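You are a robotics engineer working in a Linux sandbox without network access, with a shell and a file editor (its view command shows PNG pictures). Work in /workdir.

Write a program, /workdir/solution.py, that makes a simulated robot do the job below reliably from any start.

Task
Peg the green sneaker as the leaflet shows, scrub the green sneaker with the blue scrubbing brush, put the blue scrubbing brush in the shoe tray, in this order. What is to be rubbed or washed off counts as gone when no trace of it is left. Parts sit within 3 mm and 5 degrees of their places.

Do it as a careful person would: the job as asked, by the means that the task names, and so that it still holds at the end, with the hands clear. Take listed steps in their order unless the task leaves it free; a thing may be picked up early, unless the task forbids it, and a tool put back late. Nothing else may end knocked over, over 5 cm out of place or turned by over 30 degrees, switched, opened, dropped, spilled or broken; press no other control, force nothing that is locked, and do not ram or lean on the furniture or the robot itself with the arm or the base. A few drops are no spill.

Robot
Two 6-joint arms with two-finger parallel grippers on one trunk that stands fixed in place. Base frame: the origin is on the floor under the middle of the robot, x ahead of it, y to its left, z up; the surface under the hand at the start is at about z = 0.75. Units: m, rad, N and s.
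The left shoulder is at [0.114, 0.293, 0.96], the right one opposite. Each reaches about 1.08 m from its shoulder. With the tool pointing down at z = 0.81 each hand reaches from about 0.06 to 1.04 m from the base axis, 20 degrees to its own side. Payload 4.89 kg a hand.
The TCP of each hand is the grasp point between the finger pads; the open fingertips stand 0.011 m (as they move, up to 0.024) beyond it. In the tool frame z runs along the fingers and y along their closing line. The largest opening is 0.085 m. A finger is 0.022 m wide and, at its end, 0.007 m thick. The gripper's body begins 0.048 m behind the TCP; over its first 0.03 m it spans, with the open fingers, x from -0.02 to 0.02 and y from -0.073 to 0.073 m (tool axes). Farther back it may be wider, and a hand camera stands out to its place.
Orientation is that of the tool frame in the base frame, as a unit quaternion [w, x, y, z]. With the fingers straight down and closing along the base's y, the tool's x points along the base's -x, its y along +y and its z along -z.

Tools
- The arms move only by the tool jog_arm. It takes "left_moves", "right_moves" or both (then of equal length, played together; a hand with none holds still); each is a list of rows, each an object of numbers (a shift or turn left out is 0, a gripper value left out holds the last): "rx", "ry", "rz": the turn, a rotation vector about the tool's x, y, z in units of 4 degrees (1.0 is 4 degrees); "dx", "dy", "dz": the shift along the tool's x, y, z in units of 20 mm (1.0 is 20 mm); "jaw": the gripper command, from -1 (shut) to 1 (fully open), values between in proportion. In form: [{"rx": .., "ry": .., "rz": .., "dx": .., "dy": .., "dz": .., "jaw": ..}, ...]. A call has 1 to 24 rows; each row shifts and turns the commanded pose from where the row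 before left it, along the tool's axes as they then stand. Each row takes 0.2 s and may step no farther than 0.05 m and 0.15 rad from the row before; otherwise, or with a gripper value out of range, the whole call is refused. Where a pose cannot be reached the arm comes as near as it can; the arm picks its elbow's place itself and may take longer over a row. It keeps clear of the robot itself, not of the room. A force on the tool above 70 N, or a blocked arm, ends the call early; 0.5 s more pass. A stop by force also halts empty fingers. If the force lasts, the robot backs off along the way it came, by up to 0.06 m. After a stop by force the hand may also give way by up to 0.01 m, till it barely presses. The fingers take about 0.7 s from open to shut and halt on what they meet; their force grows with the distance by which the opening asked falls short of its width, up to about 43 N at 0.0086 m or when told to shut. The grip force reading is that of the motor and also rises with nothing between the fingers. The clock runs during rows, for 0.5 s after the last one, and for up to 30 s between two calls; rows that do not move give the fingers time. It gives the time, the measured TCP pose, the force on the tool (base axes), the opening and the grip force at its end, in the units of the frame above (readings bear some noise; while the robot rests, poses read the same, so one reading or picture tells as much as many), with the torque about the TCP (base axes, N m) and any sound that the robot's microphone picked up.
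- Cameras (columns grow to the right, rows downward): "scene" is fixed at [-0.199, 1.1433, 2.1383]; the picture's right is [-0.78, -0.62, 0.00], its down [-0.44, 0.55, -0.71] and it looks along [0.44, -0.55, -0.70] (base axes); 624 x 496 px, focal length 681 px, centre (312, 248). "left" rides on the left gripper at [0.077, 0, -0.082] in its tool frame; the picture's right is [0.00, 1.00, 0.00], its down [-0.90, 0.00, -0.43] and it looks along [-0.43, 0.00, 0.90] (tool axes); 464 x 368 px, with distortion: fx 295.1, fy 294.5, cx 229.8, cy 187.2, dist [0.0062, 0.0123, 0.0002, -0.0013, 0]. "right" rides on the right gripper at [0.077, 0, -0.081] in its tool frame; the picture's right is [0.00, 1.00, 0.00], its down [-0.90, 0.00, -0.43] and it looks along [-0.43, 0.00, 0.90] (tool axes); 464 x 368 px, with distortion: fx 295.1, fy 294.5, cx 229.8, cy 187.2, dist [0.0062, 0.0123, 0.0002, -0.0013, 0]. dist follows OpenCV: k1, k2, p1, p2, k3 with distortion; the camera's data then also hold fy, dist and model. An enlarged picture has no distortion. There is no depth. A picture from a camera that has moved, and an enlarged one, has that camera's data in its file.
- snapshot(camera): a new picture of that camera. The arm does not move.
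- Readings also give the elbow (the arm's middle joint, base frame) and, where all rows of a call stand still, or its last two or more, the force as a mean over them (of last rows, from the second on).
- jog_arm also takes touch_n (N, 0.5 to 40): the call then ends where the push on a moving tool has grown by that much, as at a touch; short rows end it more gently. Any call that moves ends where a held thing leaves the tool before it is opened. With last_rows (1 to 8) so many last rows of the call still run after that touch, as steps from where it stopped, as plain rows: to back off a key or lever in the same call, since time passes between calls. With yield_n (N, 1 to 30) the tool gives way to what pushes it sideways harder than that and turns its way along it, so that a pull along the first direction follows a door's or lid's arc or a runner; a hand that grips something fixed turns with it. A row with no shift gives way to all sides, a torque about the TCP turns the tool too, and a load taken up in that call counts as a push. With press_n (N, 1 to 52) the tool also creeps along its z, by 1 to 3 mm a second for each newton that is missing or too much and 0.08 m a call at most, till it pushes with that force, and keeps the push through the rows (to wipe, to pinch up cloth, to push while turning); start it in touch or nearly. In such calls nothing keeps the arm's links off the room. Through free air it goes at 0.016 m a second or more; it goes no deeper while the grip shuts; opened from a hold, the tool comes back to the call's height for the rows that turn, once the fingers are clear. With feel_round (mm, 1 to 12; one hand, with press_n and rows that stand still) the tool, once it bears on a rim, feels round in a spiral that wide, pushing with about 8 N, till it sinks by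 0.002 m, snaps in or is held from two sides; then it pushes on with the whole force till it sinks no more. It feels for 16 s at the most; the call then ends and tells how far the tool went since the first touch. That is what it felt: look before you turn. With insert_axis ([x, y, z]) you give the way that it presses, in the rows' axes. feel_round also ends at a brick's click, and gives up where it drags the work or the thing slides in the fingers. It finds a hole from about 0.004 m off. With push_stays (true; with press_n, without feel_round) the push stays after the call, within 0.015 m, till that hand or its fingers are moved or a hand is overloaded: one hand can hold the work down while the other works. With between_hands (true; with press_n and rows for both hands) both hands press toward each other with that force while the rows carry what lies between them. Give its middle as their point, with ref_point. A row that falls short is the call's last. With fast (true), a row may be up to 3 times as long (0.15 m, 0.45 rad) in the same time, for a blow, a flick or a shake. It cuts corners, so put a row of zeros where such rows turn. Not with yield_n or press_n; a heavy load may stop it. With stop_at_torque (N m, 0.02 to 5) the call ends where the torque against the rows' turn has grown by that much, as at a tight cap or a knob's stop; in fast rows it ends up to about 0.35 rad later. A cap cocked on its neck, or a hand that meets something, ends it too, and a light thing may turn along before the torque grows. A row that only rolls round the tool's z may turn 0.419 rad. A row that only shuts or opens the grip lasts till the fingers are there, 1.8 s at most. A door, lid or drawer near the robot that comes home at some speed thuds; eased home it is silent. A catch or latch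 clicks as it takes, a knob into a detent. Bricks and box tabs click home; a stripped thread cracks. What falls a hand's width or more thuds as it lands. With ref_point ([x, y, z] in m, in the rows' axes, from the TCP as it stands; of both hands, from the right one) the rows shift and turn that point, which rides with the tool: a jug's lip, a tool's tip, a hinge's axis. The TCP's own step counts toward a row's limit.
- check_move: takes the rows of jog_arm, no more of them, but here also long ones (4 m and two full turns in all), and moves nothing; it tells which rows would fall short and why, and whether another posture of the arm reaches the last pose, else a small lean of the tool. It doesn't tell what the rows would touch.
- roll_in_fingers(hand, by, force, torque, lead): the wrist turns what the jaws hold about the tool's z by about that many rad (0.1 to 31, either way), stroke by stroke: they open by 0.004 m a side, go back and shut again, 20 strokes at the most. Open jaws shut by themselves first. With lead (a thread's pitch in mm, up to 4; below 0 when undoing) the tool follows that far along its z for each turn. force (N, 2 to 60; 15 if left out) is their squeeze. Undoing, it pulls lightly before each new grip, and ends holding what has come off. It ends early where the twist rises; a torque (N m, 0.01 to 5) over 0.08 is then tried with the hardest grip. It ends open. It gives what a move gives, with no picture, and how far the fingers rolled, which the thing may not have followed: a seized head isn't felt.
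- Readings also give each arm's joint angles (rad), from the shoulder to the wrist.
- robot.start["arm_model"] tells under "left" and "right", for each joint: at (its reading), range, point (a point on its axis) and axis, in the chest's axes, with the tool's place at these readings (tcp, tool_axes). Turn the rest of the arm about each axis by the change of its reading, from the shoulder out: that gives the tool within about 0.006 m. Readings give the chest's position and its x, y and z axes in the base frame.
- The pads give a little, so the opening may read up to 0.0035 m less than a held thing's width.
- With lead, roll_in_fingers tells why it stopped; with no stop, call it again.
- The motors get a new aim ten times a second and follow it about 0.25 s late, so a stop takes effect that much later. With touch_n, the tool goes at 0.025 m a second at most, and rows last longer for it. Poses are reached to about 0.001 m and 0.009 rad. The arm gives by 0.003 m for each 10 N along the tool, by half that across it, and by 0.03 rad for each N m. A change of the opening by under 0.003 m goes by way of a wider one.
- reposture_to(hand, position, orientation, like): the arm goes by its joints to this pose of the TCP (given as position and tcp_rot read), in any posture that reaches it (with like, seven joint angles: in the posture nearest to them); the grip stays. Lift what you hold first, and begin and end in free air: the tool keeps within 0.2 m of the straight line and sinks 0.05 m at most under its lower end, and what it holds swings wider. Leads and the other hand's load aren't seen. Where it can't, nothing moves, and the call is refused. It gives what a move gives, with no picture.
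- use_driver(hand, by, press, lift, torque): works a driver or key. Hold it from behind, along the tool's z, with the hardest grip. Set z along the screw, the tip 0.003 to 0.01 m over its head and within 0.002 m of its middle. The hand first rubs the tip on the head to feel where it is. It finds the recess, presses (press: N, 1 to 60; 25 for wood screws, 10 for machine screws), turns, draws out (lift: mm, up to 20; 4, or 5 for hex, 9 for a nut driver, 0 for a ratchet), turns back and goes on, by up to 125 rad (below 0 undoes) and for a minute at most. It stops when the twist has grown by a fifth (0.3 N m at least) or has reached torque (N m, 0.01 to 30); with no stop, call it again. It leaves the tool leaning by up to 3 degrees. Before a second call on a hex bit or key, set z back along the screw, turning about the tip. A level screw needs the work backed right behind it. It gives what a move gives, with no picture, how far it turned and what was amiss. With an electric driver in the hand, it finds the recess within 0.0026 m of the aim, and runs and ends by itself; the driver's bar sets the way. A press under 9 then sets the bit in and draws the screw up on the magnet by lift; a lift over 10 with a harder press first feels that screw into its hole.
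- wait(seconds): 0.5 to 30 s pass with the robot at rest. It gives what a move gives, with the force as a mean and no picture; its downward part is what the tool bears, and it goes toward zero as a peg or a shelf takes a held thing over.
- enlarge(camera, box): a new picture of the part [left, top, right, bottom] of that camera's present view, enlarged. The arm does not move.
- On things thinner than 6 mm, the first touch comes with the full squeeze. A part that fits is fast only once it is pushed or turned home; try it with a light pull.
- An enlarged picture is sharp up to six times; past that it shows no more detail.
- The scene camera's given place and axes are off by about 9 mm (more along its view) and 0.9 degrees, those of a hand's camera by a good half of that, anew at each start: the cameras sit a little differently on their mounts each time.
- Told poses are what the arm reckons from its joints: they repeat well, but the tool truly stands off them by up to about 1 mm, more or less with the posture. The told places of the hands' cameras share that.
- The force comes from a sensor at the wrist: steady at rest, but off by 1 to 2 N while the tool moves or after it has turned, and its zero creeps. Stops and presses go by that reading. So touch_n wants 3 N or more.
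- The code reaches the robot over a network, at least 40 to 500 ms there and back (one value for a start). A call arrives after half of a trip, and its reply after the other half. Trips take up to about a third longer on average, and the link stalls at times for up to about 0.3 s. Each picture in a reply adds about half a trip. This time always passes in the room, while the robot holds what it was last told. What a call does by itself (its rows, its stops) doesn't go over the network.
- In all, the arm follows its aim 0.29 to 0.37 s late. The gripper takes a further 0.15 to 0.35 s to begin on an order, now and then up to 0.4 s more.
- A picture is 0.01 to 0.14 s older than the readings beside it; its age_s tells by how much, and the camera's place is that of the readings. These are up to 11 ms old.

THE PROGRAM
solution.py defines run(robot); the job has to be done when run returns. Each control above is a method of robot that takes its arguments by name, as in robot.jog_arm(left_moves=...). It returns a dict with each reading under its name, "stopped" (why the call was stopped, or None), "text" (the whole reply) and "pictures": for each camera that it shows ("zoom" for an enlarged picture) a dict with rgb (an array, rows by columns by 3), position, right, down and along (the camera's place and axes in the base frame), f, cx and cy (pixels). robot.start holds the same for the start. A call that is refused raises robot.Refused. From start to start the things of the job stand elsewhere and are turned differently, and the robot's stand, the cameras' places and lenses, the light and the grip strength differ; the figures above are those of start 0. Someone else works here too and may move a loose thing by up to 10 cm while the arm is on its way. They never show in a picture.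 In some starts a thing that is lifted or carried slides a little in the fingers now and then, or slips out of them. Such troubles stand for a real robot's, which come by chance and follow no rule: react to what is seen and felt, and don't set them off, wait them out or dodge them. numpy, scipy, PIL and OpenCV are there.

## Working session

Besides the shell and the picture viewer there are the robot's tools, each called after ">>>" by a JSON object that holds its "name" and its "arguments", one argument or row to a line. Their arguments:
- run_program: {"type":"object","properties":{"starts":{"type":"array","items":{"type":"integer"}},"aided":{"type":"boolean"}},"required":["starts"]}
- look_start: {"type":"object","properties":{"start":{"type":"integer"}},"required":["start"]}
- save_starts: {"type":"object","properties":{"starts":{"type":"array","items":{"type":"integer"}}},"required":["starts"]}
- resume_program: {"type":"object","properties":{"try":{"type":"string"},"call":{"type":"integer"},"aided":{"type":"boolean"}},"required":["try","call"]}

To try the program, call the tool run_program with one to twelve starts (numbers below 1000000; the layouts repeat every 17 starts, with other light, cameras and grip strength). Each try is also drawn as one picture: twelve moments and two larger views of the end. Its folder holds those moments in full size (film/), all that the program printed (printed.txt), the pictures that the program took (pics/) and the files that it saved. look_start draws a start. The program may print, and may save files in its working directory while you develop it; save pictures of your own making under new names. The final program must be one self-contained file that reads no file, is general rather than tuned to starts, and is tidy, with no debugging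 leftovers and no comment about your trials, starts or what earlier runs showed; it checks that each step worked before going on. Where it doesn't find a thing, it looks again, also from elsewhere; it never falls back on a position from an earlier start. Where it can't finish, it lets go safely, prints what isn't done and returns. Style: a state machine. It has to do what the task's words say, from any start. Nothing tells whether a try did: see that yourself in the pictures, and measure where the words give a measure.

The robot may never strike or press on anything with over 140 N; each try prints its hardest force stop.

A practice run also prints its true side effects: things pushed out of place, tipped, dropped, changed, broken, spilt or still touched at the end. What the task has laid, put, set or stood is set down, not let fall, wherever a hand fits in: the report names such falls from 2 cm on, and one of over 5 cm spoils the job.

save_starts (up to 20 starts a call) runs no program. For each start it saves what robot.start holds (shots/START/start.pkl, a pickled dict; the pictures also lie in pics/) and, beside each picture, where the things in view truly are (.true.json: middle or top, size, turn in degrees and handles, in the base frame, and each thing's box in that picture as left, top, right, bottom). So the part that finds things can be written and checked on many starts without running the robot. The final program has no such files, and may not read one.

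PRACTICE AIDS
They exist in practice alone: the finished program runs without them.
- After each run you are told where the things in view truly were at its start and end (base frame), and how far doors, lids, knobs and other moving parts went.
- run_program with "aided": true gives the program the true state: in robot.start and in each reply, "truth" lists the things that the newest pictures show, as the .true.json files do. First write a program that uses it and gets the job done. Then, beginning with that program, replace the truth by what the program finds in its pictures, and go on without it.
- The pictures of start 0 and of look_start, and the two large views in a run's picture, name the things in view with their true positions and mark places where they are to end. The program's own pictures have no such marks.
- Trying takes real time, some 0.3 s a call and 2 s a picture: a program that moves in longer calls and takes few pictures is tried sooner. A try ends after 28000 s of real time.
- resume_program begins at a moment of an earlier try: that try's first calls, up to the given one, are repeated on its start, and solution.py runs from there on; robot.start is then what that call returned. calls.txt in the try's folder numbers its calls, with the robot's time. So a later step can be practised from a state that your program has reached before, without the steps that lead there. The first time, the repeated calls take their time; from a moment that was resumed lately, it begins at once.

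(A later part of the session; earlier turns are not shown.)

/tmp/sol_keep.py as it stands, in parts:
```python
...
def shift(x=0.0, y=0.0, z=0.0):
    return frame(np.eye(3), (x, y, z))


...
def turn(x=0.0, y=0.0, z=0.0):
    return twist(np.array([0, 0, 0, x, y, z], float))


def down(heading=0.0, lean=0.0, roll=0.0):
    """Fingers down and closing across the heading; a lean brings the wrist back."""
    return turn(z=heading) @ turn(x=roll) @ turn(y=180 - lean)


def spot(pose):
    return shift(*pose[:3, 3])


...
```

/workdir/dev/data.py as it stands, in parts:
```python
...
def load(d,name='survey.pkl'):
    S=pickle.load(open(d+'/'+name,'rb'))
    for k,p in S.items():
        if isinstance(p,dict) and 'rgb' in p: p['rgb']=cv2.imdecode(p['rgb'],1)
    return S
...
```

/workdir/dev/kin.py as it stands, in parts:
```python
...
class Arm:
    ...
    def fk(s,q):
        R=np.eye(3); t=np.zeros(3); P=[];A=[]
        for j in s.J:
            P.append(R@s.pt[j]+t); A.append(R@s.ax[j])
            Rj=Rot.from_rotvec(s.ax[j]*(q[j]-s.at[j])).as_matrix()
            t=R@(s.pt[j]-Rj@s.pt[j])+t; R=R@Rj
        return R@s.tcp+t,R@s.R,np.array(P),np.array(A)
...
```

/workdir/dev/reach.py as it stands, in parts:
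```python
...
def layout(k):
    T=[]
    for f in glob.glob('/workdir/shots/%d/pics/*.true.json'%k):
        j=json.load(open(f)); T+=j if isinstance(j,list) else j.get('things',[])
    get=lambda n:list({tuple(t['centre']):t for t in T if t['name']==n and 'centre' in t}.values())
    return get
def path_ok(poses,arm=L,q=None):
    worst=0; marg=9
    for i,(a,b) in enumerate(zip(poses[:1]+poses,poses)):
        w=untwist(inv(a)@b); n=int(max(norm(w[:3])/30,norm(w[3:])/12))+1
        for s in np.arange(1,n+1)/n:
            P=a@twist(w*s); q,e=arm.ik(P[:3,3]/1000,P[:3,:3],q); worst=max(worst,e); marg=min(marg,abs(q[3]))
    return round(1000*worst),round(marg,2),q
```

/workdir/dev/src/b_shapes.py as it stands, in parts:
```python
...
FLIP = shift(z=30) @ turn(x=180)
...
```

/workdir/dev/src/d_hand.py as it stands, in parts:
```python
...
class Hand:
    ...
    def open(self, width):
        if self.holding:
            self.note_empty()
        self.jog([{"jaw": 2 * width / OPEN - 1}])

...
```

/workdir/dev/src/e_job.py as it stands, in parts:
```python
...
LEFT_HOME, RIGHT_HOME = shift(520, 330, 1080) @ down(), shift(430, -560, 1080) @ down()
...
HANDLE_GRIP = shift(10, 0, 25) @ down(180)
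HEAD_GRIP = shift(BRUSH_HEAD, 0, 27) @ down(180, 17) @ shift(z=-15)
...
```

```bash
cd /workdir/dev; grep -c "leant" /workdir/runs/0{38,39,42,43,45}*/log.txt | grep -v ":0"; grep -h "^HANDOVER" /workdir/runs/0{38,42,43,44}*/solution.py | sort | uniq -c; grep -h "leant" /workdir/runs/045*/log.txt | cut -c1-200; cat reach.py | head -70
```

```text
/workdir/runs/045_start101/log.txt:65
/workdir/runs/045_start102/log.txt:74
/workdir/runs/045_start103/log.txt:3
/workdir/runs/045_start104/log.txt:3
/workdir/runs/045_start106/log.txt:1
/workdir/runs/045_start107/log.txt:3
      8 HANDOVER = shift(20, -330, 1000) @ turn(x=110) @ down()   # its x counts from the cradle's
     20 HANDOVER = shift(530, -330, 1040) @ turn(x=110) @ down()
 225  410.5    jog r 24   [ 582.6 -437.8 1002.4] F [-2.0, 8.8, -2.6] M [0.59, -0.23, -0.87] gap 0.05 0.1  {'the right wrist leant on something, up to 13 N': ''}
 225  410.5    REACH  1.874, -0.445, 0.349, -3.074] | right_elbow: [0.269, -0.6239, 1.2679] | right hand out of reach, approached as far as the arm can: row 7 (row 7: joint 6 at its end (1 is at the s
 226  412.4    jog l 4   [ 632.4  116.8 1059.6] F [-2.4, -2.9, -2.6] M [0.4, -0.36, -0.04] gap 0.0467 33.7  {'the right wrist leant on something, up to 16 N': ''}
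 228  415.3    jog l 6   [565.7 160.8 932.2] F [-1.6, -2.4, -1.4] M [0.27, -0.28, 0.17] gap 0.0467 33.5  {'the right wrist leant on something, up to 20 N': ''}
 230  417.4    jog l 2   [565.1 156.9 914. ] F [-2.1, -2.5, -1.9] M [0.26, -0.37, 0.19] gap 0.0467 33.6  {'the right wrist leant on something, up to 11 N': ''}
 231  419.4    jog l 8 {'touch_n': 3}  [565.6 154.7 902.8] F [0.0, 0.5, 0.4] M [-0.12, -0.03, -0.03] gap 0.0467 33.7 row 6 (left touch {'the right wrist leant on something, up to 14 N': ''}
 232  425.2    jog l 24 {'press_n': 3.0}  [567.1 207.9 892.5] F [-0.4, -1.0, 1.8] M [-0.06, 0.02, 0.01] gap 0.0467 34.0  {'the right wrist leant on something, up to 14 N': ''}
 233  431.0    jog l 24 {'press_n': 3.0}  [566.5 256.6 879.2] F [0.2, 0.3, 1.3] M [-0.01, 0.0, -0.01] gap 0.0467 34.2  {'the right wrist leant on something, up to 13 N': ''}
 234  433.9    jog l 10 {'press_n': 3.0}  [566.8 257.3 878.8] F [0.3, 3.5, 1.2] M [-0.04, 0.12, -0.15] gap 0.0467 33.9  {'the right wrist leant on something, up to 13 N': ''}
 235  435.3    jog l 2   [559.3 267.8 899.2] F [0.1, 0.6, 0.2] M [-0.01, 0.02, -0.05] gap 0.0467 34.4  {'the right wrist leant on something, up to 14 N': ''}
 236  438.6    jog l 12   [569.7 -45.5 916.7] F [-1.8, -1.7, -1.8] M [0.27, -0.29, -0.05] gap 0.0467 33.5  {'the right wrist leant on something, up to 16 N': ''}
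 238  440.7    jog l 2   [569.3 -37.5 902.2] F [-0.8, -1.2, -1.5] M [0.21, -0.16, -0.02] gap 0.0467 33.3  {'the right wrist leant on something, up to 8 N': ''}
 239  442.7    jog l 8 {'touch_n': 3}  [568.7 -32.6 893.2] F [0.2, -0.7, -0.1] M [0.0, 0.01, 0.02] gap 0.0467 33.9 row 6 (left touch {'the right wrist leant on something, up to 8 N': ''}
 240  446.9    jog l 16 {'press_n': 3.0}  [565.9 128.8 908.2] F [1.7, 0.6, 3.4] M [-0.14, 0.31, -0.11] gap 0.0467 34.0  {'the right wrist leant on something, up to 8 N': ''}
 241  448.2    jog l 2   [559.1 134.6 929.5] F [1.3, 1.7, 1.1] M [-0.16, 0.23, -0.13] gap 0.0467 33.9  {'the right wrist leant on something, up to 9 N': ''}
 242  451.0    jog l 9   [576.1 -44.2 913.3] F [0.2, 0.2, -0.1] M [-0.05, 0.0, 0.01] gap 0.0467 33.8  {'the right wrist leant on something, up to 9 N': ''}
 244  453.0    jog l 2   [574.6 -37.1 900.3] F [0.2, 0.3, -0.9] M [-0.01, 0.0, 0.0] gap 0.0467 33.4  {'the right wrist leant on something, up to 8 N': ''}
 245  454.9    jog l 8 {'touch_n': 3}  [573.7 -33.1 892.4] F [-0.1, -1.4, 0.2] M [0.07, -0.04, 0.01] gap 0.0467 32.9 row 5 (left touch {'the right wrist leant on something, up to 8 N': ''}
 246  458.9    jog l 15 {'press_n': 3.0}  [603.6 127.7 902.6] F [1.5, 1.6, 3.8] M [-0.19, 0.18, -0.04] gap 0.0467 33.2  {'the right wrist leant on something, up to 8 N': ''}
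 247  460.2    jog l 2   [600.3 130.  926. ] F [0.9, 1.0, 0.3] M [-0.12, 0.12, -0.04] gap 0.0467 33.2  {'the right wrist leant on something, up to 8 N': ''}
 248  462.8    jog l 8   [569.2 -45.6 915.1] F [0.6, 0.1, -0.5] M [-0.01, 0.07, 0.04] gap 0.0467 33.8  {'the right wrist leant on something, up to 9 N': ''}
 250  464.8    jog l 2   [569.  -37.1 901.4] F [-0.1, 0.1, -0.1] M [-0.04, -0.02, -0.01] gap 0.0467 33.3  {'the right wrist leant on something, up to 7 N': ''}
 251  466.8    jog l 8 {'touch_n': 3}  [568.4 -33.1 893. ] F [0.3, -0.5, 0.1] M [0.06, -0.01, 0.02] gap 0.0467 33.5 row 6 (left touch {'the right wrist leant on something, up to 7 N': ''}
 252  470.9    jog l 16 {'press_n': 3.0}  [566.7 129.  909.1] F [0.9, 0.6, 2.0] M [-0.13, 0.21, -0.06] gap 0.0467 33.1  {'the right wrist leant on something, up to 7 N': ''}
 253  472.3    jog l 2   [559.5 134.7 931.8] F [2.0, 1.0, 0.8] M [-0.07, 0.32, -0.1] gap 0.0467 33.3  {'the right wrist leant on something, up to 7 N': ''}
 254  474.9    jog l 8   [576.4 -45.2 914. ] F [-0.1, -0.6, -0.8] M [0.09, -0.03, 0.01] gap 0.0467 34.0  {'the right wrist leant on something, up to 8 N': ''}
 256  476.9    jog l 2   [574.3 -37.2 900.7] F [0.0, 0.1, -0.5] M [0.0, -0.02, 0.0] gap 0.0467 33.5  {'the right wrist leant on something, up to 5 N': ''}
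 257  478.9    jog l 8 {'touch_n': 3}  [573.4 -32.8 892.3] F [0.3, -1.0, 0.6] M [0.06, 0.0, 0.01] gap 0.0467 33.1 row 6 (left touch {'the right wrist leant on something, up to 5 N': ''}
 258  482.9    jog l 15 {'press_n': 3.0}  [603.8 128.3 903. ] F [1.1, 0.1, 4.2] M [-0.11, 0.2, -0.02] gap 0.0467 32.9  {'the right wrist leant on something, up to 6 N': ''}
 259  484.2    jog l 2   [600.9 130.1 925.6] F [0.8, 1.2, 0.2] M [-0.15, 0.12, -0.06] gap 0.0467 33.4  {'the right wrist leant on something, up to 6 N': ''}
 260  486.8    jog l 8   [569.6 -45.6 914.1] F [0.2, 0.1, -0.5] M [-0.02, 0.01, 0.03] gap 0.0467 33.5  {'the right wrist leant on something, up to 6 N': ''}
 262  488.8    jog l 2   [569.  -38.1 901. ] F [0.4, -0.5, -0.1] M [0.05, 0.05, 0.05] gap 0.0467 33.4  {'the right wrist leant on something, up to 4 N': ''}
 264  495.0    jog l 16 {'press_n': 3.0}  [566.  129.  909.3] F [0.3, 0.7, 2.3] M [-0.18, 0.14, -0.06] gap 0.0467 33.5  {'the right wrist leant on something, up to 5 N': ''}
 265  496.4    jog l 2   [558.9 134.3 931.8] F [1.0, 1.7, 0.1] M [-0.17, 0.15, -0.11] gap 0.0467 33.6  {'the right wrist leant on something, up to 4 N': ''}
 266  498.9    jog l 8   [576.  -45.  914.1] F [-0.9, 0.7, -1.0] M [-0.04, -0.15, -0.08] gap 0.0467 33.1  {'the right wrist leant on something, up to 5 N': ''}
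 276  519.6    jog l 24 {'press_n': 3.0}  [599.5 182.1 896.1] F [0.2, -1.5, 2.3] M [0.07, -0.02, 0.04] gap 0.0467 33.2  {'the right wrist leant on something, up to 7 N': ''}
 277  522.0    jog l 7 {'press_n': 3.0}  [598.3 183.4 895.6] F [0.0, 0.6, 3.8] M [0.15, 0.04, 0.03] gap 0.0467 33.2  {'the right wrist leant on something, up to 7 N': ''}
 278  523.4    jog l 2   [591.9 185.5 918.6] F [0.5, -0.4, -0.3] M [0.07, 0.05, 0.0] gap 0.0467 33.5  {'the right wrist leant on something, up to 6 N': ''}
 279  525.1    jog l 4   [577.  169.  923.6] F [0.3, -0.9, 0.7] M [0.13, 0.11, 0.05] gap 0.0467 33.4  {'the right wrist leant on something, up to 6 N': ''}
 281  527.2    jog l 2   [578.9 167.  908.2] F [0.2, -0.5, 0.5] M [0.07, 0.07, 0.03] gap 0.0467 33.4  {'the right wrist leant on something, up to 6 N': ''}
 282  528.6    jog l 8 {'touch_n': 3}  [580.3 166.7 905.6] F [0.7, 0.1, -0.2] M [-0.04, 0.03, -0.02] gap 0.0467 32.9 row 3 (left touch {'the right wrist leant on something, up to 6 N': ''}
 283  534.4    jog l 24 {'press_n': 3.0}  [582.5 227.3 893.7] F [0.7, -2.1, 5.3] M [-0.18, 0.12, 0.04] gap 0.0467 33.5  {'the right wrist leant on something, up to 6 N': ''}
 284  540.1    jog l 24 {'press_n': 3.0}  [582.3 246.  888.4] F [0.7, 0.3, 2.9] M [-0.16, 0.09, -0.07] gap 0.0467 33.1  {'the right wrist leant on something, up to 7 N': ''}
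 285  543.1    jog l 10 {'press_n': 3.0}  [582.2 248.1 887.5] F [0.5, 3.5, 2.3] M [0.13, 0.06, -0.11] gap 0.0467 33.5  {'the right wrist leant on something, up to 7 N': ''}
 286  544.4    jog l 2   [572.  254.5 908.5] F [0.2, 0.7, -1.0] M [-0.1, -0.03, -0.07] gap 0.0467 33.7  {'the right wrist leant on something, up to 7 N': ''}
 287  546.4    jog l 5   [638.2 197.1 923.8] F [-0.6, -0.1, -1.2] M [0.02, -0.12, 0.0] gap 0.0467 32.8  {'the right wrist leant on something, up to 7 N': ''}
 289  548.2    jog l 1   [637.8 196.  909.3] F [0.1, -0.1, -1.1] M [0.01, -0.04, 0.0] gap 0.0467 32.9  {'the right wrist leant on something, up to 5 N': ''}
 290  550.3    jog l 8 {'touch_n': 3}  [637.8 194.5 896.2] F [-0.4, 0.1, 0.0] M [-0.03, -0.01, 0.0] gap 0.0467 33.3 row 6 (left touch {'the right wrist leant on something, up to 5 N': ''}
 291  556.1    jog l 24 {'press_n': 3.0}  [638.6 259.2 878. ] F [1.4, 2.2, 3.6] M [-0.07, 0.2, -0.14] gap 0.0467 33.2  {'the right wrist leant on something, up to 7 N': ''}
 292  560.8    jog l 19 {'press_n': 3.0}  [637.7 259.7 878.4] F [1.0, 2.0, 0.7] M [-0.09, 0.16, -0.18] gap 0.0467 33.2  {'the right wrist leant on something, up to 7 N': ''}
 293  562.2    jog l 2   [630.5 274.3 897.2] F [1.3, 1.7, 0.2] M [-0.11, 0.15, -0.19] gap 0.0467 33.4  {'the right wrist leant on something, up to 7 N': ''}
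 294  564.3    jog l 6   [ 629.3  171.3 1025.8] F [0.5, 0.6, -0.9] M [-0.11, 0.07, -0.04] gap 0.0467 33.6  {'the right wrist leant on something, up to 8 N': ''}
 297  567.3    jog l 5   [629.2  85.  982.6] F [-0.5, -0.1, -1.7] M [0.03, -0.09, -0.02] gap 0.0467 33.1  {'the right wrist leant on something, up to 7 N': ''}
 300  570.2    jog l 5   [608.1 169.1 976.8] F [0.3, 1.0, -1.0] M [-0.16, 0.01, -0.02] gap 0.0467 33.1  {'the right wrist leant on something, up to 10 N': ''}
 303  573.2    jog l 5   [ 607.1   84.9 1024.6] F [-0.4, 0.3, -1.9] M [0.01, -0.08, -0.03] gap 0.0467 33.0  {'the right wrist leant on something, up to 7 N': ''}
 306  577.0    jog l 9   [ 662.2  453.1 1066.7] F [0.2, -0.1, -1.3] M [0.02, 0.0, -0.01] gap 0.0467 32.9  {'the right wrist leant on something, up to 7 N': ''}
 308  580.4    jog l 9   [720.4 450.2 844.5] F [0.1, -0.2, -1.0] M [0.02, -0.02, 0.02] gap 0.0467 32.9  {'the right wrist leant on something, up to 5 N': ''}
 310  582.3    jog l 1   [719.8 450.1 824.4] F [-0.4, -0.4, -0.8] M [0.06, -0.08, 0.0] gap 0.0467 32.8  {'the right wrist leant on something, up to 7 N': ''}
 311  585.1    jog l 10 {'touch_n': 3.5}  [720.4 450.3 794.2] F [0.2, 1.3, -0.2] M [-0.17, -0.05, 0.0] gap 0.0467 33.2 row 10 (left touch {'the right wrist leant on something, up to 7 N': ''}
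 312  586.4    jog l 1  0.42823529411764705 [720.3 450.4 794.3] F [0.2, 1.1, -0.3] M [-0.15, 0.03, -0.03] gap 0.0604 0.0  {'the right wrist leant on something, up to 6 N': ''}
 313  588.2    jog l 4   [719.5 449.8 844.4] F [0.2, 0.7, 0.3] M [-0.09, 0.05, -0.03] gap 0.0608 0.1  {'the right wrist leant on something, up to 6 N': ''}
 314  590.3    jog l 6   [ 655.5  451.1 1067.2] F [0.5, 0.8, -0.5] M [-0.1, 0.08, 0.0] gap 0.0604 0.1  {'the right wrist leant on something, up to 6 N': ''}
 316  593.7    jog l 8   [ 633.3  115.6 1056.6] F [-0.3, 0.6, -0.9] M [-0.08, -0.02, 0.01] gap 0.0604 0.0  {'the right wrist leant on something, up to 7 N': ''}
 318  596.5    jog l 3   [ 553.5  126.2 1040.5] F [-0.5, 0.6, -0.1] M [-0.1, -0.08, -0.01] gap 0.0608 0.0  {'the right wrist leant on something, up to 12 N': ''}
 320  600.1    jog l 9   [ 477.4  479.9 1165.1] F [0.1, 1.1, -0.7] M [-0.15, -0.01, -0.01] gap 0.0604 0.1  {'the right wrist leant on something, up to 6 N': ''}
 205  325.3    jog r 24   [ 582.8 -438.  1001.8] F [-0.9, 3.0, 2.0] M [-0.06, 0.12, -0.36] gap 0.0495 0.0  {'the right wrist leant on something, up to 16 N': ''}
 205  325.3    REACH , 1.874, -0.438, 0.342, -3.063] | right_elbow: [0.2679, -0.6241, 1.27] | right hand out of reach, approached as far as the arm can: row 7 (row 7: joint 6 at its end (1 is at the s
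 206  327.6    jog l 4   [ 634.   114.5 1059.3] F [0.2, -2.5, 2.4] M [0.39, 0.04, -0.06] gap 0.0468 42.3  {'the right wrist leant on something, up to 19 N': ''}
 208  330.1    jog l 6   [565.3 158.8 931.9] F [1.8, -3.1, 2.0] M [0.53, 0.35, 0.1] gap 0.0468 41.7  {'the right wrist leant on something, up to 18 N': ''}
 210  332.5    jog l 2   [564.9 155.7 913.8] F [1.2, -3.2, 1.9] M [0.54, 0.28, 0.14] gap 0.0468 41.6  {'the right wrist leant on something, up to 15 N': ''}
 211  334.4    jog l 8 {'touch_n': 3}  [565.6 153.4 902.3] F [0.3, 0.1, 0.0] M [0.0, -0.01, -0.03] gap 0.0468 41.8 row 6 (left touch {'the right wrist leant on something, up to 15 N': ''}
 212  339.9    jog l 24 {'press_n': 3.0}  [566.6 206.7 891.9] F [0.4, -0.7, 1.3] M [-0.05, 0.01, -0.01] gap 0.0468 41.6  {'the right wrist leant on something, up to 15 N': ''}
 213  345.4    jog l 24 {'press_n': 3.0}  [565.6 254.4 878.8] F [-0.5, -1.1, 3.5] M [-0.09, -0.02, 0.02] gap 0.0468 41.8  {'the right wrist leant on something, up to 16 N': ''}
 214  348.2    jog l 10 {'press_n': 3.0}  [566.2 255.8 877.9] F [-0.3, 5.3, 0.8] M [-0.24, 0.0, -0.17] gap 0.0468 41.4  {'the right wrist leant on something, up to 15 N': ''}
 215  349.3    jog l 2   [558.2 266.5 898.1] F [0.1, 1.2, -2.5] M [-0.3, -0.12, -0.08] gap 0.0468 41.5  {'the right wrist leant on something, up to 15 N': ''}
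 216  352.6    jog l 12   [570.1 -47.1 915.4] F [1.0, -1.3, 1.3] M [0.06, 0.18, 0.1] gap 0.0468 41.6  {'the right wrist leant on something, up to 18 N': ''}
 218  354.1    jog l 2   [570.4 -38.5 900.9] F [0.5, -2.2, 1.5] M [0.17, 0.12, 0.1] gap 0.0468 41.7  {'the right wrist leant on something, up to 15 N': ''}
 219  355.8    jog l 8 {'touch_n': 3}  [569.8 -34.5 892.9] F [0.4, -0.2, 0.7] M [-0.02, 0.04, 0.02] gap 0.0468 41.4 row 5 (left touch {'the right wrist leant on something, up to 14 N': ''}
 220  359.9    jog l 16 {'press_n': 3.0}  [566.9 127.5 907.8] F [-0.7, -0.6, 4.5] M [-0.32, -0.09, -0.03] gap 0.0468 42.1  {'the right wrist leant on something, up to 16 N': ''}
 221  361.0    jog l 2   [559.5 133.8 928. ] F [-0.4, 1.5, -3.0] M [-0.32, -0.19, -0.04] gap 0.0468 42.1  {'the right wrist leant on something, up to 16 N': ''}
 222  363.6    jog l 9   [577.8 -46.5 912.2] F [-0.1, 0.7, -0.9] M [-0.04, 0.0, -0.02] gap 0.0468 41.6  {'the right wrist leant on something, up to 17 N': ''}
 224  365.1    jog l 2   [575.3 -38.5 898.1] F [0.4, 0.5, 0.0] M [-0.12, 0.07, 0.0] gap 0.0468 42.0  {'the right wrist leant on something, up to 16 N': ''}
 225  366.9    jog l 8 {'touch_n': 3}  [574.8 -34.7 891.3] F [-0.5, -0.5, 0.6] M [0.0, -0.06, -0.02] gap 0.0468 42.1 row 5 (left touch {'the right wrist leant on something, up to 15 N': ''}
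 226  370.6    jog l 15 {'press_n': 3.0}  [603.8 127.  901.3] F [-1.1, 1.7, 1.2] M [-0.36, -0.2, -0.01] gap 0.0468 41.5  {'the right wrist leant on something, up to 16 N': ''}
 227  371.7    jog l 2   [600.8 129.1 925.3] F [-1.4, 1.8, -3.5] M [-0.3, -0.29, -0.03] gap 0.0468 41.7  {'the right wrist leant on something, up to 15 N': ''}
 228  374.0    jog l 8   [570.6 -45.9 914.3] F [-0.3, 0.0, -0.2] M [-0.02, -0.04, -0.01] gap 0.0468 42.1  {'the right wrist leant on something, up to 16 N': ''}
 230  375.6    jog l 2   [571.  -38.5 900.8] F [-0.2, 0.2, 0.1] M [-0.02, -0.01, -0.01] gap 0.0468 42.1  {'the right wrist leant on something, up to 16 N': ''}
 231  377.3    jog l 8 {'touch_n': 3}  [569.9 -34.2 892.6] F [-0.7, 0.1, 0.0] M [-0.02, -0.14, -0.05] gap 0.0468 42.6 row 5 (left touch {'the right wrist leant on something, up to 15 N': ''}
 232  381.2    jog l 16 {'press_n': 3.0}  [566.6 127.3 908. ] F [0.0, -1.3, 2.8] M [-0.3, -0.16, 0.0] gap 0.0468 41.3  {'the right wrist leant on something, up to 16 N': ''}
 233  382.3    jog l 2   [559.5 132.9 928.9] F [-0.4, 1.6, -3.6] M [-0.32, -0.23, -0.05] gap 0.0468 41.7  {'the right wrist leant on something, up to 16 N': ''}
 234  385.0    jog l 9   [577.2 -46.  911.9] F [0.2, 0.1, -1.7] M [0.07, -0.03, 0.03] gap 0.0468 42.0  {'the right wrist leant on something, up to 17 N': ''}
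 236  386.5    jog l 2   [575.7 -38.6 898.5] F [-0.1, 0.0, -1.1] M [0.04, -0.06, -0.01] gap 0.0468 41.5  {'the right wrist leant on something, up to 15 N': ''}
 237  388.3    jog l 8 {'touch_n': 3}  [574.9 -34.3 891.1] F [0.4, -0.3, 0.7] M [-0.01, 0.05, 0.02] gap 0.0468 41.9 row 6 (left touch {'the right wrist leant on something, up to 15 N': ''}
 238  392.0    jog l 15 {'press_n': 3.0}  [604.3 127.2 901.4] F [-1.5, 1.9, 2.5] M [-0.39, -0.14, -0.05] gap 0.0468 41.7  {'the right wrist leant on something, up to 16 N': ''}
 239  393.1    jog l 2   [600.9 129.4 923.6] F [-1.0, 1.5, -3.7] M [-0.28, -0.22, -0.03] gap 0.0468 41.5  {'the right wrist leant on something, up to 15 N': ''}
 240  395.4    jog l 8   [570.  -46.2 913.8] F [0.3, -0.6, -0.5] M [0.07, 0.02, 0.06] gap 0.0468 41.6  {'the right wrist leant on something, up to 17 N': ''}
 242  397.0    jog l 2   [569.5 -38.8 899. ] F [0.0, -0.1, -0.2] M [0.0, 0.0, 0.02] gap 0.0468 42.0  {'the right wrist leant on something, up to 15 N': ''}
 243  398.7    jog l 8 {'touch_n': 3}  [569.7 -34.1 892.1] F [-0.6, -0.5, 1.1] M [-0.02, -0.04, -0.03] gap 0.0468 41.7 row 5 (left touch {'the right wrist leant on something, up to 15 N': ''}
 244  402.6    jog l 16 {'press_n': 3.0}  [567.1 127.  908.3] F [-1.9, -1.0, 2.0] M [-0.17, -0.22, 0.03] gap 0.0468 41.6  {'the right wrist leant on something, up to 16 N': ''}
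 245  403.7    jog l 2   [559.8 133.1 929.1] F [-0.8, 1.3, -3.0] M [-0.26, -0.25, -0.04] gap 0.0468 42.1  {'the right wrist leant on something, up to 15 N': ''}
 246  406.2    jog l 9   [577.7 -46.6 913.2] F [-0.7, 0.1, -1.5] M [0.06, -0.15, -0.05] gap 0.0468 41.9  {'the right wrist leant on something, up to 19 N': ''}
 248  407.8    jog l 2   [576.  -39.  899.2] F [-0.7, 1.0, -0.3] M [-0.12, -0.1, -0.08] gap 0.0468 42.0  {'the right wrist leant on something, up to 15 N': ''}
 249  409.6    jog l 8 {'touch_n': 3}  [574.3 -33.7 891. ] F [-0.5, -0.8, 0.5] M [0.09, -0.07, -0.02] gap 0.0468 41.3 row 6 (left touch {'the right wrist leant on something, up to 15 N': ''}
 250  413.3    jog l 15 {'press_n': 3.0}  [603.3 127.6 902.1] F [-0.6, 0.7, 0.6] M [-0.26, -0.17, -0.02] gap 0.0468 42.0  {'the right wrist leant on something, up to 16 N': ''}
 251  414.4    jog l 2   [600.3 129.3 925.2] F [-1.3, 1.0, -2.8] M [-0.2, -0.27, -0.03] gap 0.0468 41.5  {'the right wrist leant on something, up to 14 N': ''}
 252  415.7    jog l 3   [609.3 125.2 928.8] F [-1.2, 2.5, -1.5] M [-0.39, -0.24, -0.06] gap 0.0468 41.8  {'the right wrist leant on something, up to 14 N': ''}
 254  417.2    jog l 2   [606.4 124.3 914.2] F [-0.5, 1.7, -1.7] M [-0.28, -0.13, -0.06] gap 0.0468 41.9  {'the right wrist leant on something, up to 15 N': ''}
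 255  419.2    jog l 8 {'touch_n': 3}  [604.7 123.5 902.9] F [-0.7, -0.2, -0.6] M [0.03, -0.13, 0.0] gap 0.0468 42.1 row 7 (left touch {'the right wrist leant on something, up to 15 N': ''}
 256  424.7    jog l 24 {'press_n': 3.0}  [599.8 180.9 894.9] F [-0.6, -1.8, 2.4] M [0.12, -0.17, 0.05] gap 0.0468 41.5  {'the right wrist leant on something, up to 15 N': ''}
 257  426.8    jog l 7 {'press_n': 3.0}  [598.  181.2 895. ] F [-1.6, 0.8, 2.4] M [0.1, -0.22, 0.08] gap 0.0468 41.5  {'the right wrist leant on something, up to 15 N': ''}
 258  427.9    jog l 2   [591.7 183.5 917.7] F [-0.3, -1.5, -2.1] M [0.19, -0.15, 0.06] gap 0.0468 41.9  {'the right wrist leant on something, up to 15 N': ''}
 259  429.4    jog l 4   [577.4 168.1 923.9] F [-0.2, -2.2, -0.7] M [0.3, -0.07, 0.16] gap 0.0468 41.8  {'the right wrist leant on something, up to 16 N': ''}
 261  431.0    jog l 2   [580.  166.3 908.2] F [-0.2, -2.7, -0.8] M [0.36, -0.06, 0.21] gap 0.0468 41.4  {'the right wrist leant on something, up to 15 N': ''}
 262  432.3    jog l 8 {'touch_n': 3}  [580.6 166.  904.2] F [0.3, 1.0, -0.2] M [-0.17, -0.04, -0.07] gap 0.0468 42.2 row 3 (left touch {'the right wrist leant on something, up to 16 N': ''}
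 263  437.8    jog l 24 {'press_n': 3.0}  [582.9 226.  892.6] F [-0.1, -0.6, 4.3] M [-0.21, 0.09, -0.03] gap 0.0468 41.4  {'the right wrist leant on something, up to 15 N': ''}
 264  443.3    jog l 24 {'press_n': 3.0}  [581.9 245.5 887.6] F [1.1, -0.6, 3.4] M [-0.13, 0.1, -0.02] gap 0.0468 41.2  {'the right wrist leant on something, up to 16 N': ''}
 265  446.0    jog l 10 {'press_n': 3.0}  [582.3 246.7 886.6] F [-0.6, 4.0, 0.5] M [-0.16, 0.01, -0.18] gap 0.0468 41.5  {'the right wrist leant on something, up to 15 N': ''}
 266  447.2    jog l 2   [571.8 253.5 906.8] F [0.7, 0.5, -1.4] M [-0.14, 0.01, -0.1] gap 0.0468 41.8  {'the right wrist leant on something, up to 15 N': ''}
 267  448.9    jog l 5   [637.3 196.5 923.3] F [0.1, 1.1, -0.3] M [-0.19, 0.01, -0.08] gap 0.0468 41.9  {'the right wrist leant on something, up to 16 N': ''}
 269  450.4    jog l 2   [637.9 195.  907.9] F [-0.1, 1.0, 0.7] M [-0.15, 0.0, -0.07] gap 0.0468 41.6  {'the right wrist leant on something, up to 15 N': ''}
 270  452.5    jog l 8 {'touch_n': 3}  [637.2 193.7 894.6] F [-0.5, 0.1, -1.7] M [-0.03, -0.14, 0.02] gap 0.0468 41.9 row 7 (left touch {'the right wrist leant on something, up to 14 N': ''}
 271  458.0    jog l 24 {'press_n': 3.0}  [639.1 257.7 875.8] F [-1.7, 3.4, 1.8] M [-0.33, -0.11, -0.05] gap 0.0468 41.3  {'the right wrist leant on something, up to 15 N': ''}
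 272  462.6    jog l 19 {'press_n': 3.0}  [638.  258.5 875.3] F [0.2, 4.8, -1.3] M [-0.48, -0.23, -0.09] gap 0.0468 42.4  {'the right wrist leant on something, up to 15 N': ''}
 273  463.7    jog l 2   [630.3 272.3 893.7] F [-0.8, 1.5, -4.3] M [-0.5, -0.29, -0.01] gap 0.0468 41.6  {'the right wrist leant on something, up to 16 N': ''}
 274  465.6    jog l 6   [ 629.7  170.6 1025.8] F [-1.2, 2.3, -2.9] M [-0.46, -0.16, 0.03] gap 0.0468 41.5  {'the right wrist leant on something, up to 16 N': ''}
 277  467.8    jog l 5   [629.2  83.2 982.2] F [-0.6, 0.3, -0.3] M [-0.06, -0.05, -0.04] gap 0.0468 41.7  {'the right wrist leant on something, up to 16 N': ''}
 280  469.9    jog l 5   [607.6 167.4 977.1] F [-1.5, 1.9, -2.6] M [-0.35, -0.21, 0.02] gap 0.0468 41.9  {'the right wrist leant on something, up to 15 N': ''}
 283  472.2    jog l 5   [ 608.1   83.4 1023.7] F [-0.1, 0.7, -1.5] M [-0.05, -0.01, -0.06] gap 0.0468 42.1  {'the right wrist leant on something, up to 16 N': ''}
 286  475.3    jog l 9   [ 668.9  446.7 1067.4] F [-1.2, 0.6, -1.2] M [-0.09, -0.17, -0.03] gap 0.0468 42.2  {'the right wrist leant on something, up to 17 N': ''}
 288  478.1    jog l 9   [733.8 446.1 844.1] F [-0.1, 0.1, -0.7] M [-0.02, -0.01, -0.02] gap 0.0468 41.4  {'the right wrist leant on something, up to 15 N': ''}
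 290  479.4    jog l 1   [734.6 445.8 824. ] F [0.0, 0.0, -0.6] M [0.0, 0.02, 0.0] gap 0.0468 42.2  {'the right wrist leant on something, up to 15 N': ''}
 291  482.3    jog l 11 {'touch_n': 3.5}  [734.2 446.2 792.8] F [0.4, -0.7, 0.5] M [0.06, -0.05, 0.02] gap 0.0468 41.4 row 11 (left touch {'the right wrist leant on something, up to 15 N': ''}
 292  483.6    jog l 1  0.4305882352941177 [734.1 446.2 792.7] F [-0.1, -0.6, 0.3] M [0.07, -0.02, 0.03] gap 0.0603 0.0  {'the right wrist leant on something, up to 14 N': ''}
 293  485.1    jog l 4   [734.4 445.9 842.5] F [0.1, 0.0, -1.2] M [-0.01, -0.06, 0.0] gap 0.0603 0.0  {'the right wrist leant on something, up to 14 N': ''}
 294  487.3    jog l 6   [ 669.7  446.7 1067.1] F [-1.4, 1.0, -1.1] M [-0.16, -0.2, -0.03] gap 0.0603 0.1  {'the right wrist leant on something, up to 15 N': ''}
 296  491.0    jog l 8   [ 633.8  116.7 1058.4] F [-1.2, 1.5, -1.2] M [-0.24, -0.17, -0.01] gap 0.0603 0.0  {'the right wrist leant on something, up to 15 N': ''}
 298  493.1    jog l 3   [ 554.9  125.9 1042. ] F [-0.6, 0.5, -1.0] M [-0.09, -0.15, -0.03] gap 0.0603 0.1  {'the right wrist leant on something, up to 17 N': ''}
 300  496.4    jog l 9   [ 403.3  472.1 1157.1] F [-0.7, 0.7, -0.1] M [-0.13, -0.09, -0.02] gap 0.0603 0.0  {'the right wrist leant on something, up to 16 N': ''}
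 301  500.9    jog r 15   [ 470.4  -44.6 1147.8] F [2.0, 1.1, 1.3] M [-0.16, 0.21, -0.03] gap 0.0501 0.1  {'the right wrist leant on something, up to 14 N': ''}
 263  443.5    jog r 3   [ 616.8 -395.9  975.9] F [3.0, 2.5, 3.4] M [-0.34, -0.12, 0.38] gap 0.05 0.0  {'the right wrist leant on something, up to 4 N': ''}
 265  449.0    jog r 24   [ 568.4 -438.6 1002.3] F [3.6, 3.8, 3.0] M [-0.1, 0.13, -0.1] gap 0.05 0.1  {'the right wrist leant on something, up to 8 N': ''}
 265  449.0    REACH  1.932, -0.396, 0.342, -3.049] | right_elbow: [0.256, -0.6241, 1.2771] | right hand out of reach, approached as far as the arm can: row 7 (row 7: joint 6 at its end (1 is at the s
 220  462.9    jog r 3   [ 674.5 -396.7  977.6] F [0.6, -5.2, -0.7] M [-0.03, -0.07, 0.13] gap 0.05 0.1  {'the right wrist leant on something, up to 7 N': ''}
 222  468.7    jog r 24   [ 619.3 -434.3 1000.2] F [2.7, -6.5, -0.3] M [-0.13, -0.21, 0.92] gap 0.05 0.0  {'the right wrist leant on something, up to 8 N': ''}
 222  468.7    REACH  1.716, -0.518, 0.347, -3.053] | right_elbow: [0.2969, -0.6223, 1.249] | right hand out of reach, approached as far as the arm can: row 6 (row 6: joint 6 at its end (1 is at the s
 237  417.3    jog r 3   [ 588.2 -376.9  983.6] F [0.6, 0.7, 4.1] M [-0.68, -0.11, 0.14] gap 0.0499 0.1 row 3 (right hand): the arm was blocked {'the right wrist leant on something, up to 27 N': '', '
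 203  389.8    jog r 3   [ 584.5 -394.8  976.1] F [-3.1, -3.6, 1.2] M [-0.52, 0.16, -0.51] gap 0.05 0.0  {'the right wrist leant on something, up to 10 N': ''}
 205  396.0    jog r 24   [ 541.6 -441.2 1004.6] F [-1.4, -7.0, 2.5] M [-0.8, 0.33, 0.49] gap 0.05 0.0  {'the right wrist leant on something, up to 8 N': ''}
 205  396.0    REACH  2.049, -0.335, 0.346, -3.058] | right_elbow: [0.234, -0.6241, 1.2899] | right hand out of reach, approached as far as the arm can: row 7 (row 7: joint 6 at its end (1 is at the s
from lib import *
exec(open('src/e_job.py').read())
import json
from kin import Arm
ST=pickle.load(open('/workdir/shots/0/start.pkl','rb')); L=Arm(ST,'left'); R=Arm(ST,'right')
def layout(k):
    T=[]
    for f in glob.glob('/workdir/shots/%d/pics/*.true.json'%k):
        j=json.load(open(f)); T+=j if isinstance(j,list) else j.get('things',[])
    get=lambda n:list({tuple(t['centre']):t for t in T if t['name']==n and 'centre' in t}.values())
    return get
def path_ok(poses,arm=L,q=None):
    worst=0; marg=9
    for i,(a,b) in enumerate(zip(poses[:1]+poses,poses)):
        w=untwist(inv(a)@b); n=int(max(norm(w[:3])/30,norm(w[3:])/12))+1
        for s in np.arange(1,n+1)/n:
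            P=a@twist(w*s); q,e=arm.ik(P[:3,3]/1000,P[:3,:3],q); worst=max(worst,e); marg=min(marg,abs(q[3]))
    return round(1000*worst),round(marg,2),q
```

```bash
cd /workdir/dev; cat kin.py; grep -h -A14 "STATE hand_over" /workdir/runs/042_start8[01]/log.txt | grep -v "  fit" | cut -c1-110 | head -8;  for r in 042_start80 042_start81 039_start69; do awk '/STATE hand_over/{p=1} /STATE scrub/{p=0} p' /workdir/runs/$r/log.txt | grep "jog r\|REACH" | tail -5 | cut -c1-330; done; ./py <<'E'
from reach import *
for k in range(17):
    g=layout(k); c=g('scrubbing cradle')[0]['centre']; o='%2d cradle %4.0f %4.0f'%(k,c[0]*1000,c[1]*1000)
    for n in('red water dipper','soap pump','right red sneaker'):
        t=g(n)
        if t: o+=' | %s %s %s'%(n[-6:],np.round(np.array(t[0]['centre'])*1000).astype(int),np.round(np.array(t[0].get('size',[0]))*1000).astype(int))
    print(o)
E
```

```text
import numpy as np, pickle
from scipy.spatial.transform import Rotation as Rot
from xlib import down
class Arm:
    def __init__(s,start,h):
        m=start['arm_model'][h]; s.at=np.array(m['at']); s.rng=np.array(m['range']); s.pt=np.array(m['point'])+start['chest position']; s.ax=np.array(m['axis'])
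        s.tcp=np.array(m['tcp'])+start['chest position']; s.R=np.array(m['tool_axes']).T; s.J=[0,1,3,4,5,6]
    def fk(s,q):
        R=np.eye(3); t=np.zeros(3); P=[];A=[]
        for j in s.J:
            P.append(R@s.pt[j]+t); A.append(R@s.ax[j])
            Rj=Rot.from_rotvec(s.ax[j]*(q[j]-s.at[j])).as_matrix()
            t=R@(s.pt[j]-Rj@s.pt[j])+t; R=R@Rj
        return R@s.tcp+t,R@s.R,np.array(P),np.array(A)
    def ik(s,p,R,q=None,it=60):
        q=s.at.copy() if q is None else q.copy()
        for i in range(it):
            pp,RR,P,A=s.fk(q); e=np.r_[p-pp,0.3*Rot.from_matrix(R@RR.T).as_rotvec()]
            if np.linalg.norm(e)<1e-4: break
            J=np.r_[np.cross(A,pp-P).T,0.3*A.T]
            dq=J.T@np.linalg.solve(J@J.T+1e-4*np.eye(6),e); dq*=min(1,0.3/np.abs(dq).max())
            q[s.J]+=dq; q=np.clip(q,s.rng[:,0],s.rng[:,1])
        return q,np.linalg.norm(e)
if __name__=='__main__':
    st=pickle.load(open('/workdir/shots/0/start.pkl','rb'))
    np.set_printoptions(precision=2,suppress=True,linewidth=150)
    L=Arm(st,'left')
    for p in [(0.937,0.005,0.83),(0.937,0.005,0.90),(0.885,0.07,0.77),(0.885,0.07,0.85),(0.937,0.285,0.9),(0.61,-0.2,0.9),(0.63,-0.2,0.98),(0.71,-0.04,0.98)]:
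        for pitch in (0,10,20,30):
            az=np.degrees(np.arctan2(p[1]-0.42,p[0]-0.06))
            q,e=L.ik(np.array(p),down(0,pitch)); q2,e2=L.ik(np.array(p),down(az,pitch)); print(p,pitch,q,round(e,4),'| radial',q2[3].round(2),round(e2,4))
 206  326.4 STATE hand_over
 207  327.8    jog r 3   [ 533.5 -410.6  815. ] F [-1.0, 0.3, -1.0] M [-0.08, -0.16, -0.02] gap 0.0221 33.6  
 208  332.6    jog r 20   [ 529.3 -330.1 1040.4] F [0.6, -2.2, -1.6] M [0.38, 0.21, 0.09] gap 0.0221 34.1  
 209  336.8    jog r 17   [ 529.5 -330.  1040.7] F [-0.1, -1.6, -3.3] M [0.34, 0.33, 0.16] gap 0.0223 33.9  
 210  338.4    jog l 1  0.6470588235294117 [ 660.4  420.  1067. ] F [4.7, 2.6, 3.2] M [-0.34, 0.51, -0.25] gap
 211  343.0    jog l 19   [ 584.6 -206.8 1083.9] F [5.2, 3.5, 1.3] M [0.07, 0.14, -0.99] gap 0.0703 0.1  
 212  343.0    snapshot cradle [557, 119, 779] -88.0/0; bar [559, 68, 763] 92.0/0; bar [553, 219, 763] 92.0/0;
--
 216  350.8    jog r 1  0.17647058823529416 [ 529.5 -329.8 1040.6] F [0.6, -1.1, -2.5] M [0.32, 0.29, 0.24] gap 0.0499 0.1  
 217  352.2    jog r 3   [ 529.  -395.  1016.8] F [0.4, -0.8, -2.7] M [0.34, 0.33, 0.21] gap 0.0499 0.1  
 219  357.9    jog r 24   [ 494.7 -450.3 1037.6] F [1.2, -2.8, -1.8] M [0.02, 0.22, 0.61] gap 0.0499 0.2  
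 219  357.9    REACH .0, 2.262, -0.288, 0.351, -3.065] | right_elbow: [0.172, -0.6, 1.3292] | right hand out of reach, approached as far as the arm can: row 9 (row 9: joint 6 at its end (1 is at the shoulder); short by 0.007 m and 0.122 rad) | right joints allow a turn about the tool's z of: [6.109, 0.0] | chest position: [-0.00
 220  361.9    jog r 16   [ 430.6 -560.1 1079.9] F [0.4, -1.2, -1.2] M [0.21, 0.19, 0.1] gap 0.0499 0.0  
 256  444.3    jog r 1  0.17647058823529416 [ 529.8 -329.6 1039.4] F [-2.3, 5.1, -4.8] M [0.92, 0.11, -0.2] gap 0.05 0.1  
 257  445.8    jog r 3   [ 529.7 -395.5 1015.6] F [-2.5, 5.1, -4.5] M [0.86, 0.12, -0.24] gap 0.05 0.1  
 259  451.7    jog r 24   [ 495.5 -449.7 1037.1] F [-4.8, 1.0, -3.4] M [0.31, -0.14, -0.35] gap 0.05 0.2  
 259  451.7    REACH  2.257, -0.283, 0.346, -3.056] | right_elbow: [0.1709, -0.598, 1.3291] | right hand out of reach, approached as far as the arm can: row 9 (row 9: joint 6 at its end (1 is at the shoulder); short by 0.007 m and 0.122 rad) | right joints allow a turn about the tool's z of: [6.109, 0.0] | chest position: [-0.00
 260  455.6    jog r 15   [ 429.5 -560.6 1080.4] F [-2.7, 2.3, -4.0] M [-0.29, -0.4, -0.02] gap 0.05 0.2  
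 199  305.3    jog r 1  0.17647058823529416 [ 531.1 -329.9 1039.4] F [3.2, 2.4, 0.1] M [-0.01, -0.07, 0.23] gap 0.0499 0.1  
 200  306.6    jog r 3   [ 530.  -395.7 1015.6] F [3.3, 2.4, 0.6] M [-0.09, -0.06, 0.24] gap 0.0499 0.2  
 202  312.2    jog r 24   [ 496.7 -450.  1036.1] F [3.8, 2.8, 2.8] M [-0.13, 0.2, -0.16] gap 0.0499 0.1  
 202  312.2    REACH , 2.25, -0.281, 0.346, -3.047] | right_elbow: [0.1729, -0.599, 1.3289] | right hand out of reach, approached as far as the arm can: row 9 (row 9: joint 6 at its end (1 is at the shoulder); short by 0.007 m and 0.122 rad) | right joints allow a turn about the tool's z of: [6.109, 0.0] | chest position: [-0.00
 203  315.9    jog r 15   [ 429.6 -559.  1079.5] F [1.4, -0.4, -1.7] M [0.09, 0.28, -0.06] gap 0.0499 0.0  
 0 cradle  615  115
 1 cradle  597  117
 2 cradle  656  -26
 3 cradle  660  119
 4 cradle  565   15
 5 cradle  565   15
 6 cradle  615  -35
 7 cradle  615   65 | neaker [ 735 -297  801] [306 112 167]
 8 cradle  615   65
 9 cradle  551  167
10 cradle  665   15
11 cradle  588   75
12 cradle  557  119
13 cradle  615   15 | neaker [ 735 -347  801] [306 112 167]
14 cradle  592   16
15 cradle  665  165
16 cradle  614  117 | neaker [ 735 -247  801] [306 112 167]
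```

```bash
cd /workdir/dev; ./py <<'E'
from reach import *
np.set_printoptions(precision=3)
for x,z,roll in((530,1040,110),(600,1000,110),(530,1070,110),(560,1080,110),(560,1060,104)):
    M=shift(x,-330,z)@turn(x=roll)@down(); B=M@shift(z=-70)
    w,m,q=path_ok([shift(565,-400,950)@down(),spot(M)@down(),M,B],R); P=R.fk(q)[2]
    w2,_,q2=path_ok([B,spot(B)@down(),RIGHT_HOME],R,q)
    brush=M@inv(HANDLE_GRIP)@FLIP
    wl,ml,ql=path_ok([LEFT_HOME,shift(600,0,1100)@down(),brush@HEAD_GRIP@shift(z=-100),brush@HEAD_GRIP,shift(600,-50,1030)@down()],L)
    print(x,z,roll,'R',w,w2,q.round(2),'L',wl,ml); print((P[3:]*1000).round())
print(R.rng.T)
E
python - <<'E'
import json,glob
for f in glob.glob('/workdir/start0/pics/*scene*.json')+glob.glob('/workdir/shots/0/pics/*.true.json'):
    j=json.load(open(f)); T=j if isinstance(j,list) else j.get('things',[])
    print(f,[(t['name'],t.get('centre'),t.get('size')) for t in T if t.get('centre',[0,0])[1]<-0.3])
E
```

```text
530 1040 110 R 0 0 [-0.67  0.67  0.    1.67  0.24  0.75 -1.98] L 0 1.15
[[ 490. -754. 1020.]
 [ 569. -655. 1020.]
 [ 530. -529.  968.]]
600 1000 110 R 0 0 [-0.59  0.86  0.    1.44  0.15  0.68 -2.04] L 0 1.12
[[ 574. -759.  977.]
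 [ 645. -654.  977.]
 [ 600. -529.  928.]]
530 1070 110 R 0 0 [-0.67  0.62  0.    1.66  0.18  0.75 -1.98] L 0 1.15
[[ 490. -754. 1050.]
 [ 569. -655. 1050.]
 [ 530. -529.  998.]]
560 1080 110 R 0 0 [-0.64  0.66  0.    1.55  0.1   0.71 -2.  ] L 0 1.15
[[ 526. -756. 1059.]
 [ 602. -654. 1059.]
 [ 560. -529. 1008.]]
560 1060 104 R 0 0 [-0.65  0.62  0.    1.58  0.23  0.69 -1.88] L 0 1.15
[[ 513. -757. 1077.]
 [ 590. -656. 1077.]
 [ 560. -536. 1009.]]
[[-2.967 -1.658  0.     0.035 -1.152 -2.967 -3.054]
 [ 2.967  1.955  0.     2.862  4.765  2.967  3.054]]
/workdir/start0/pics/000_scene.json []
/workdir/shots/0/pics/000_scene.true.json [('blue scrubbing brush', [0.575, -0.393, 0.765], [0.235, 0.049, 0.03])]
/workdir/shots/0/pics/000_right.true.json [('blue scrubbing brush', [0.575, -0.393, 0.765], [0.235, 0.049, 0.03])]
/workdir/shots/0/pics/000_left.true.json [('blue scrubbing brush', [0.575, -0.393, 0.765], [0.235, 0.049, 0.03])]
```

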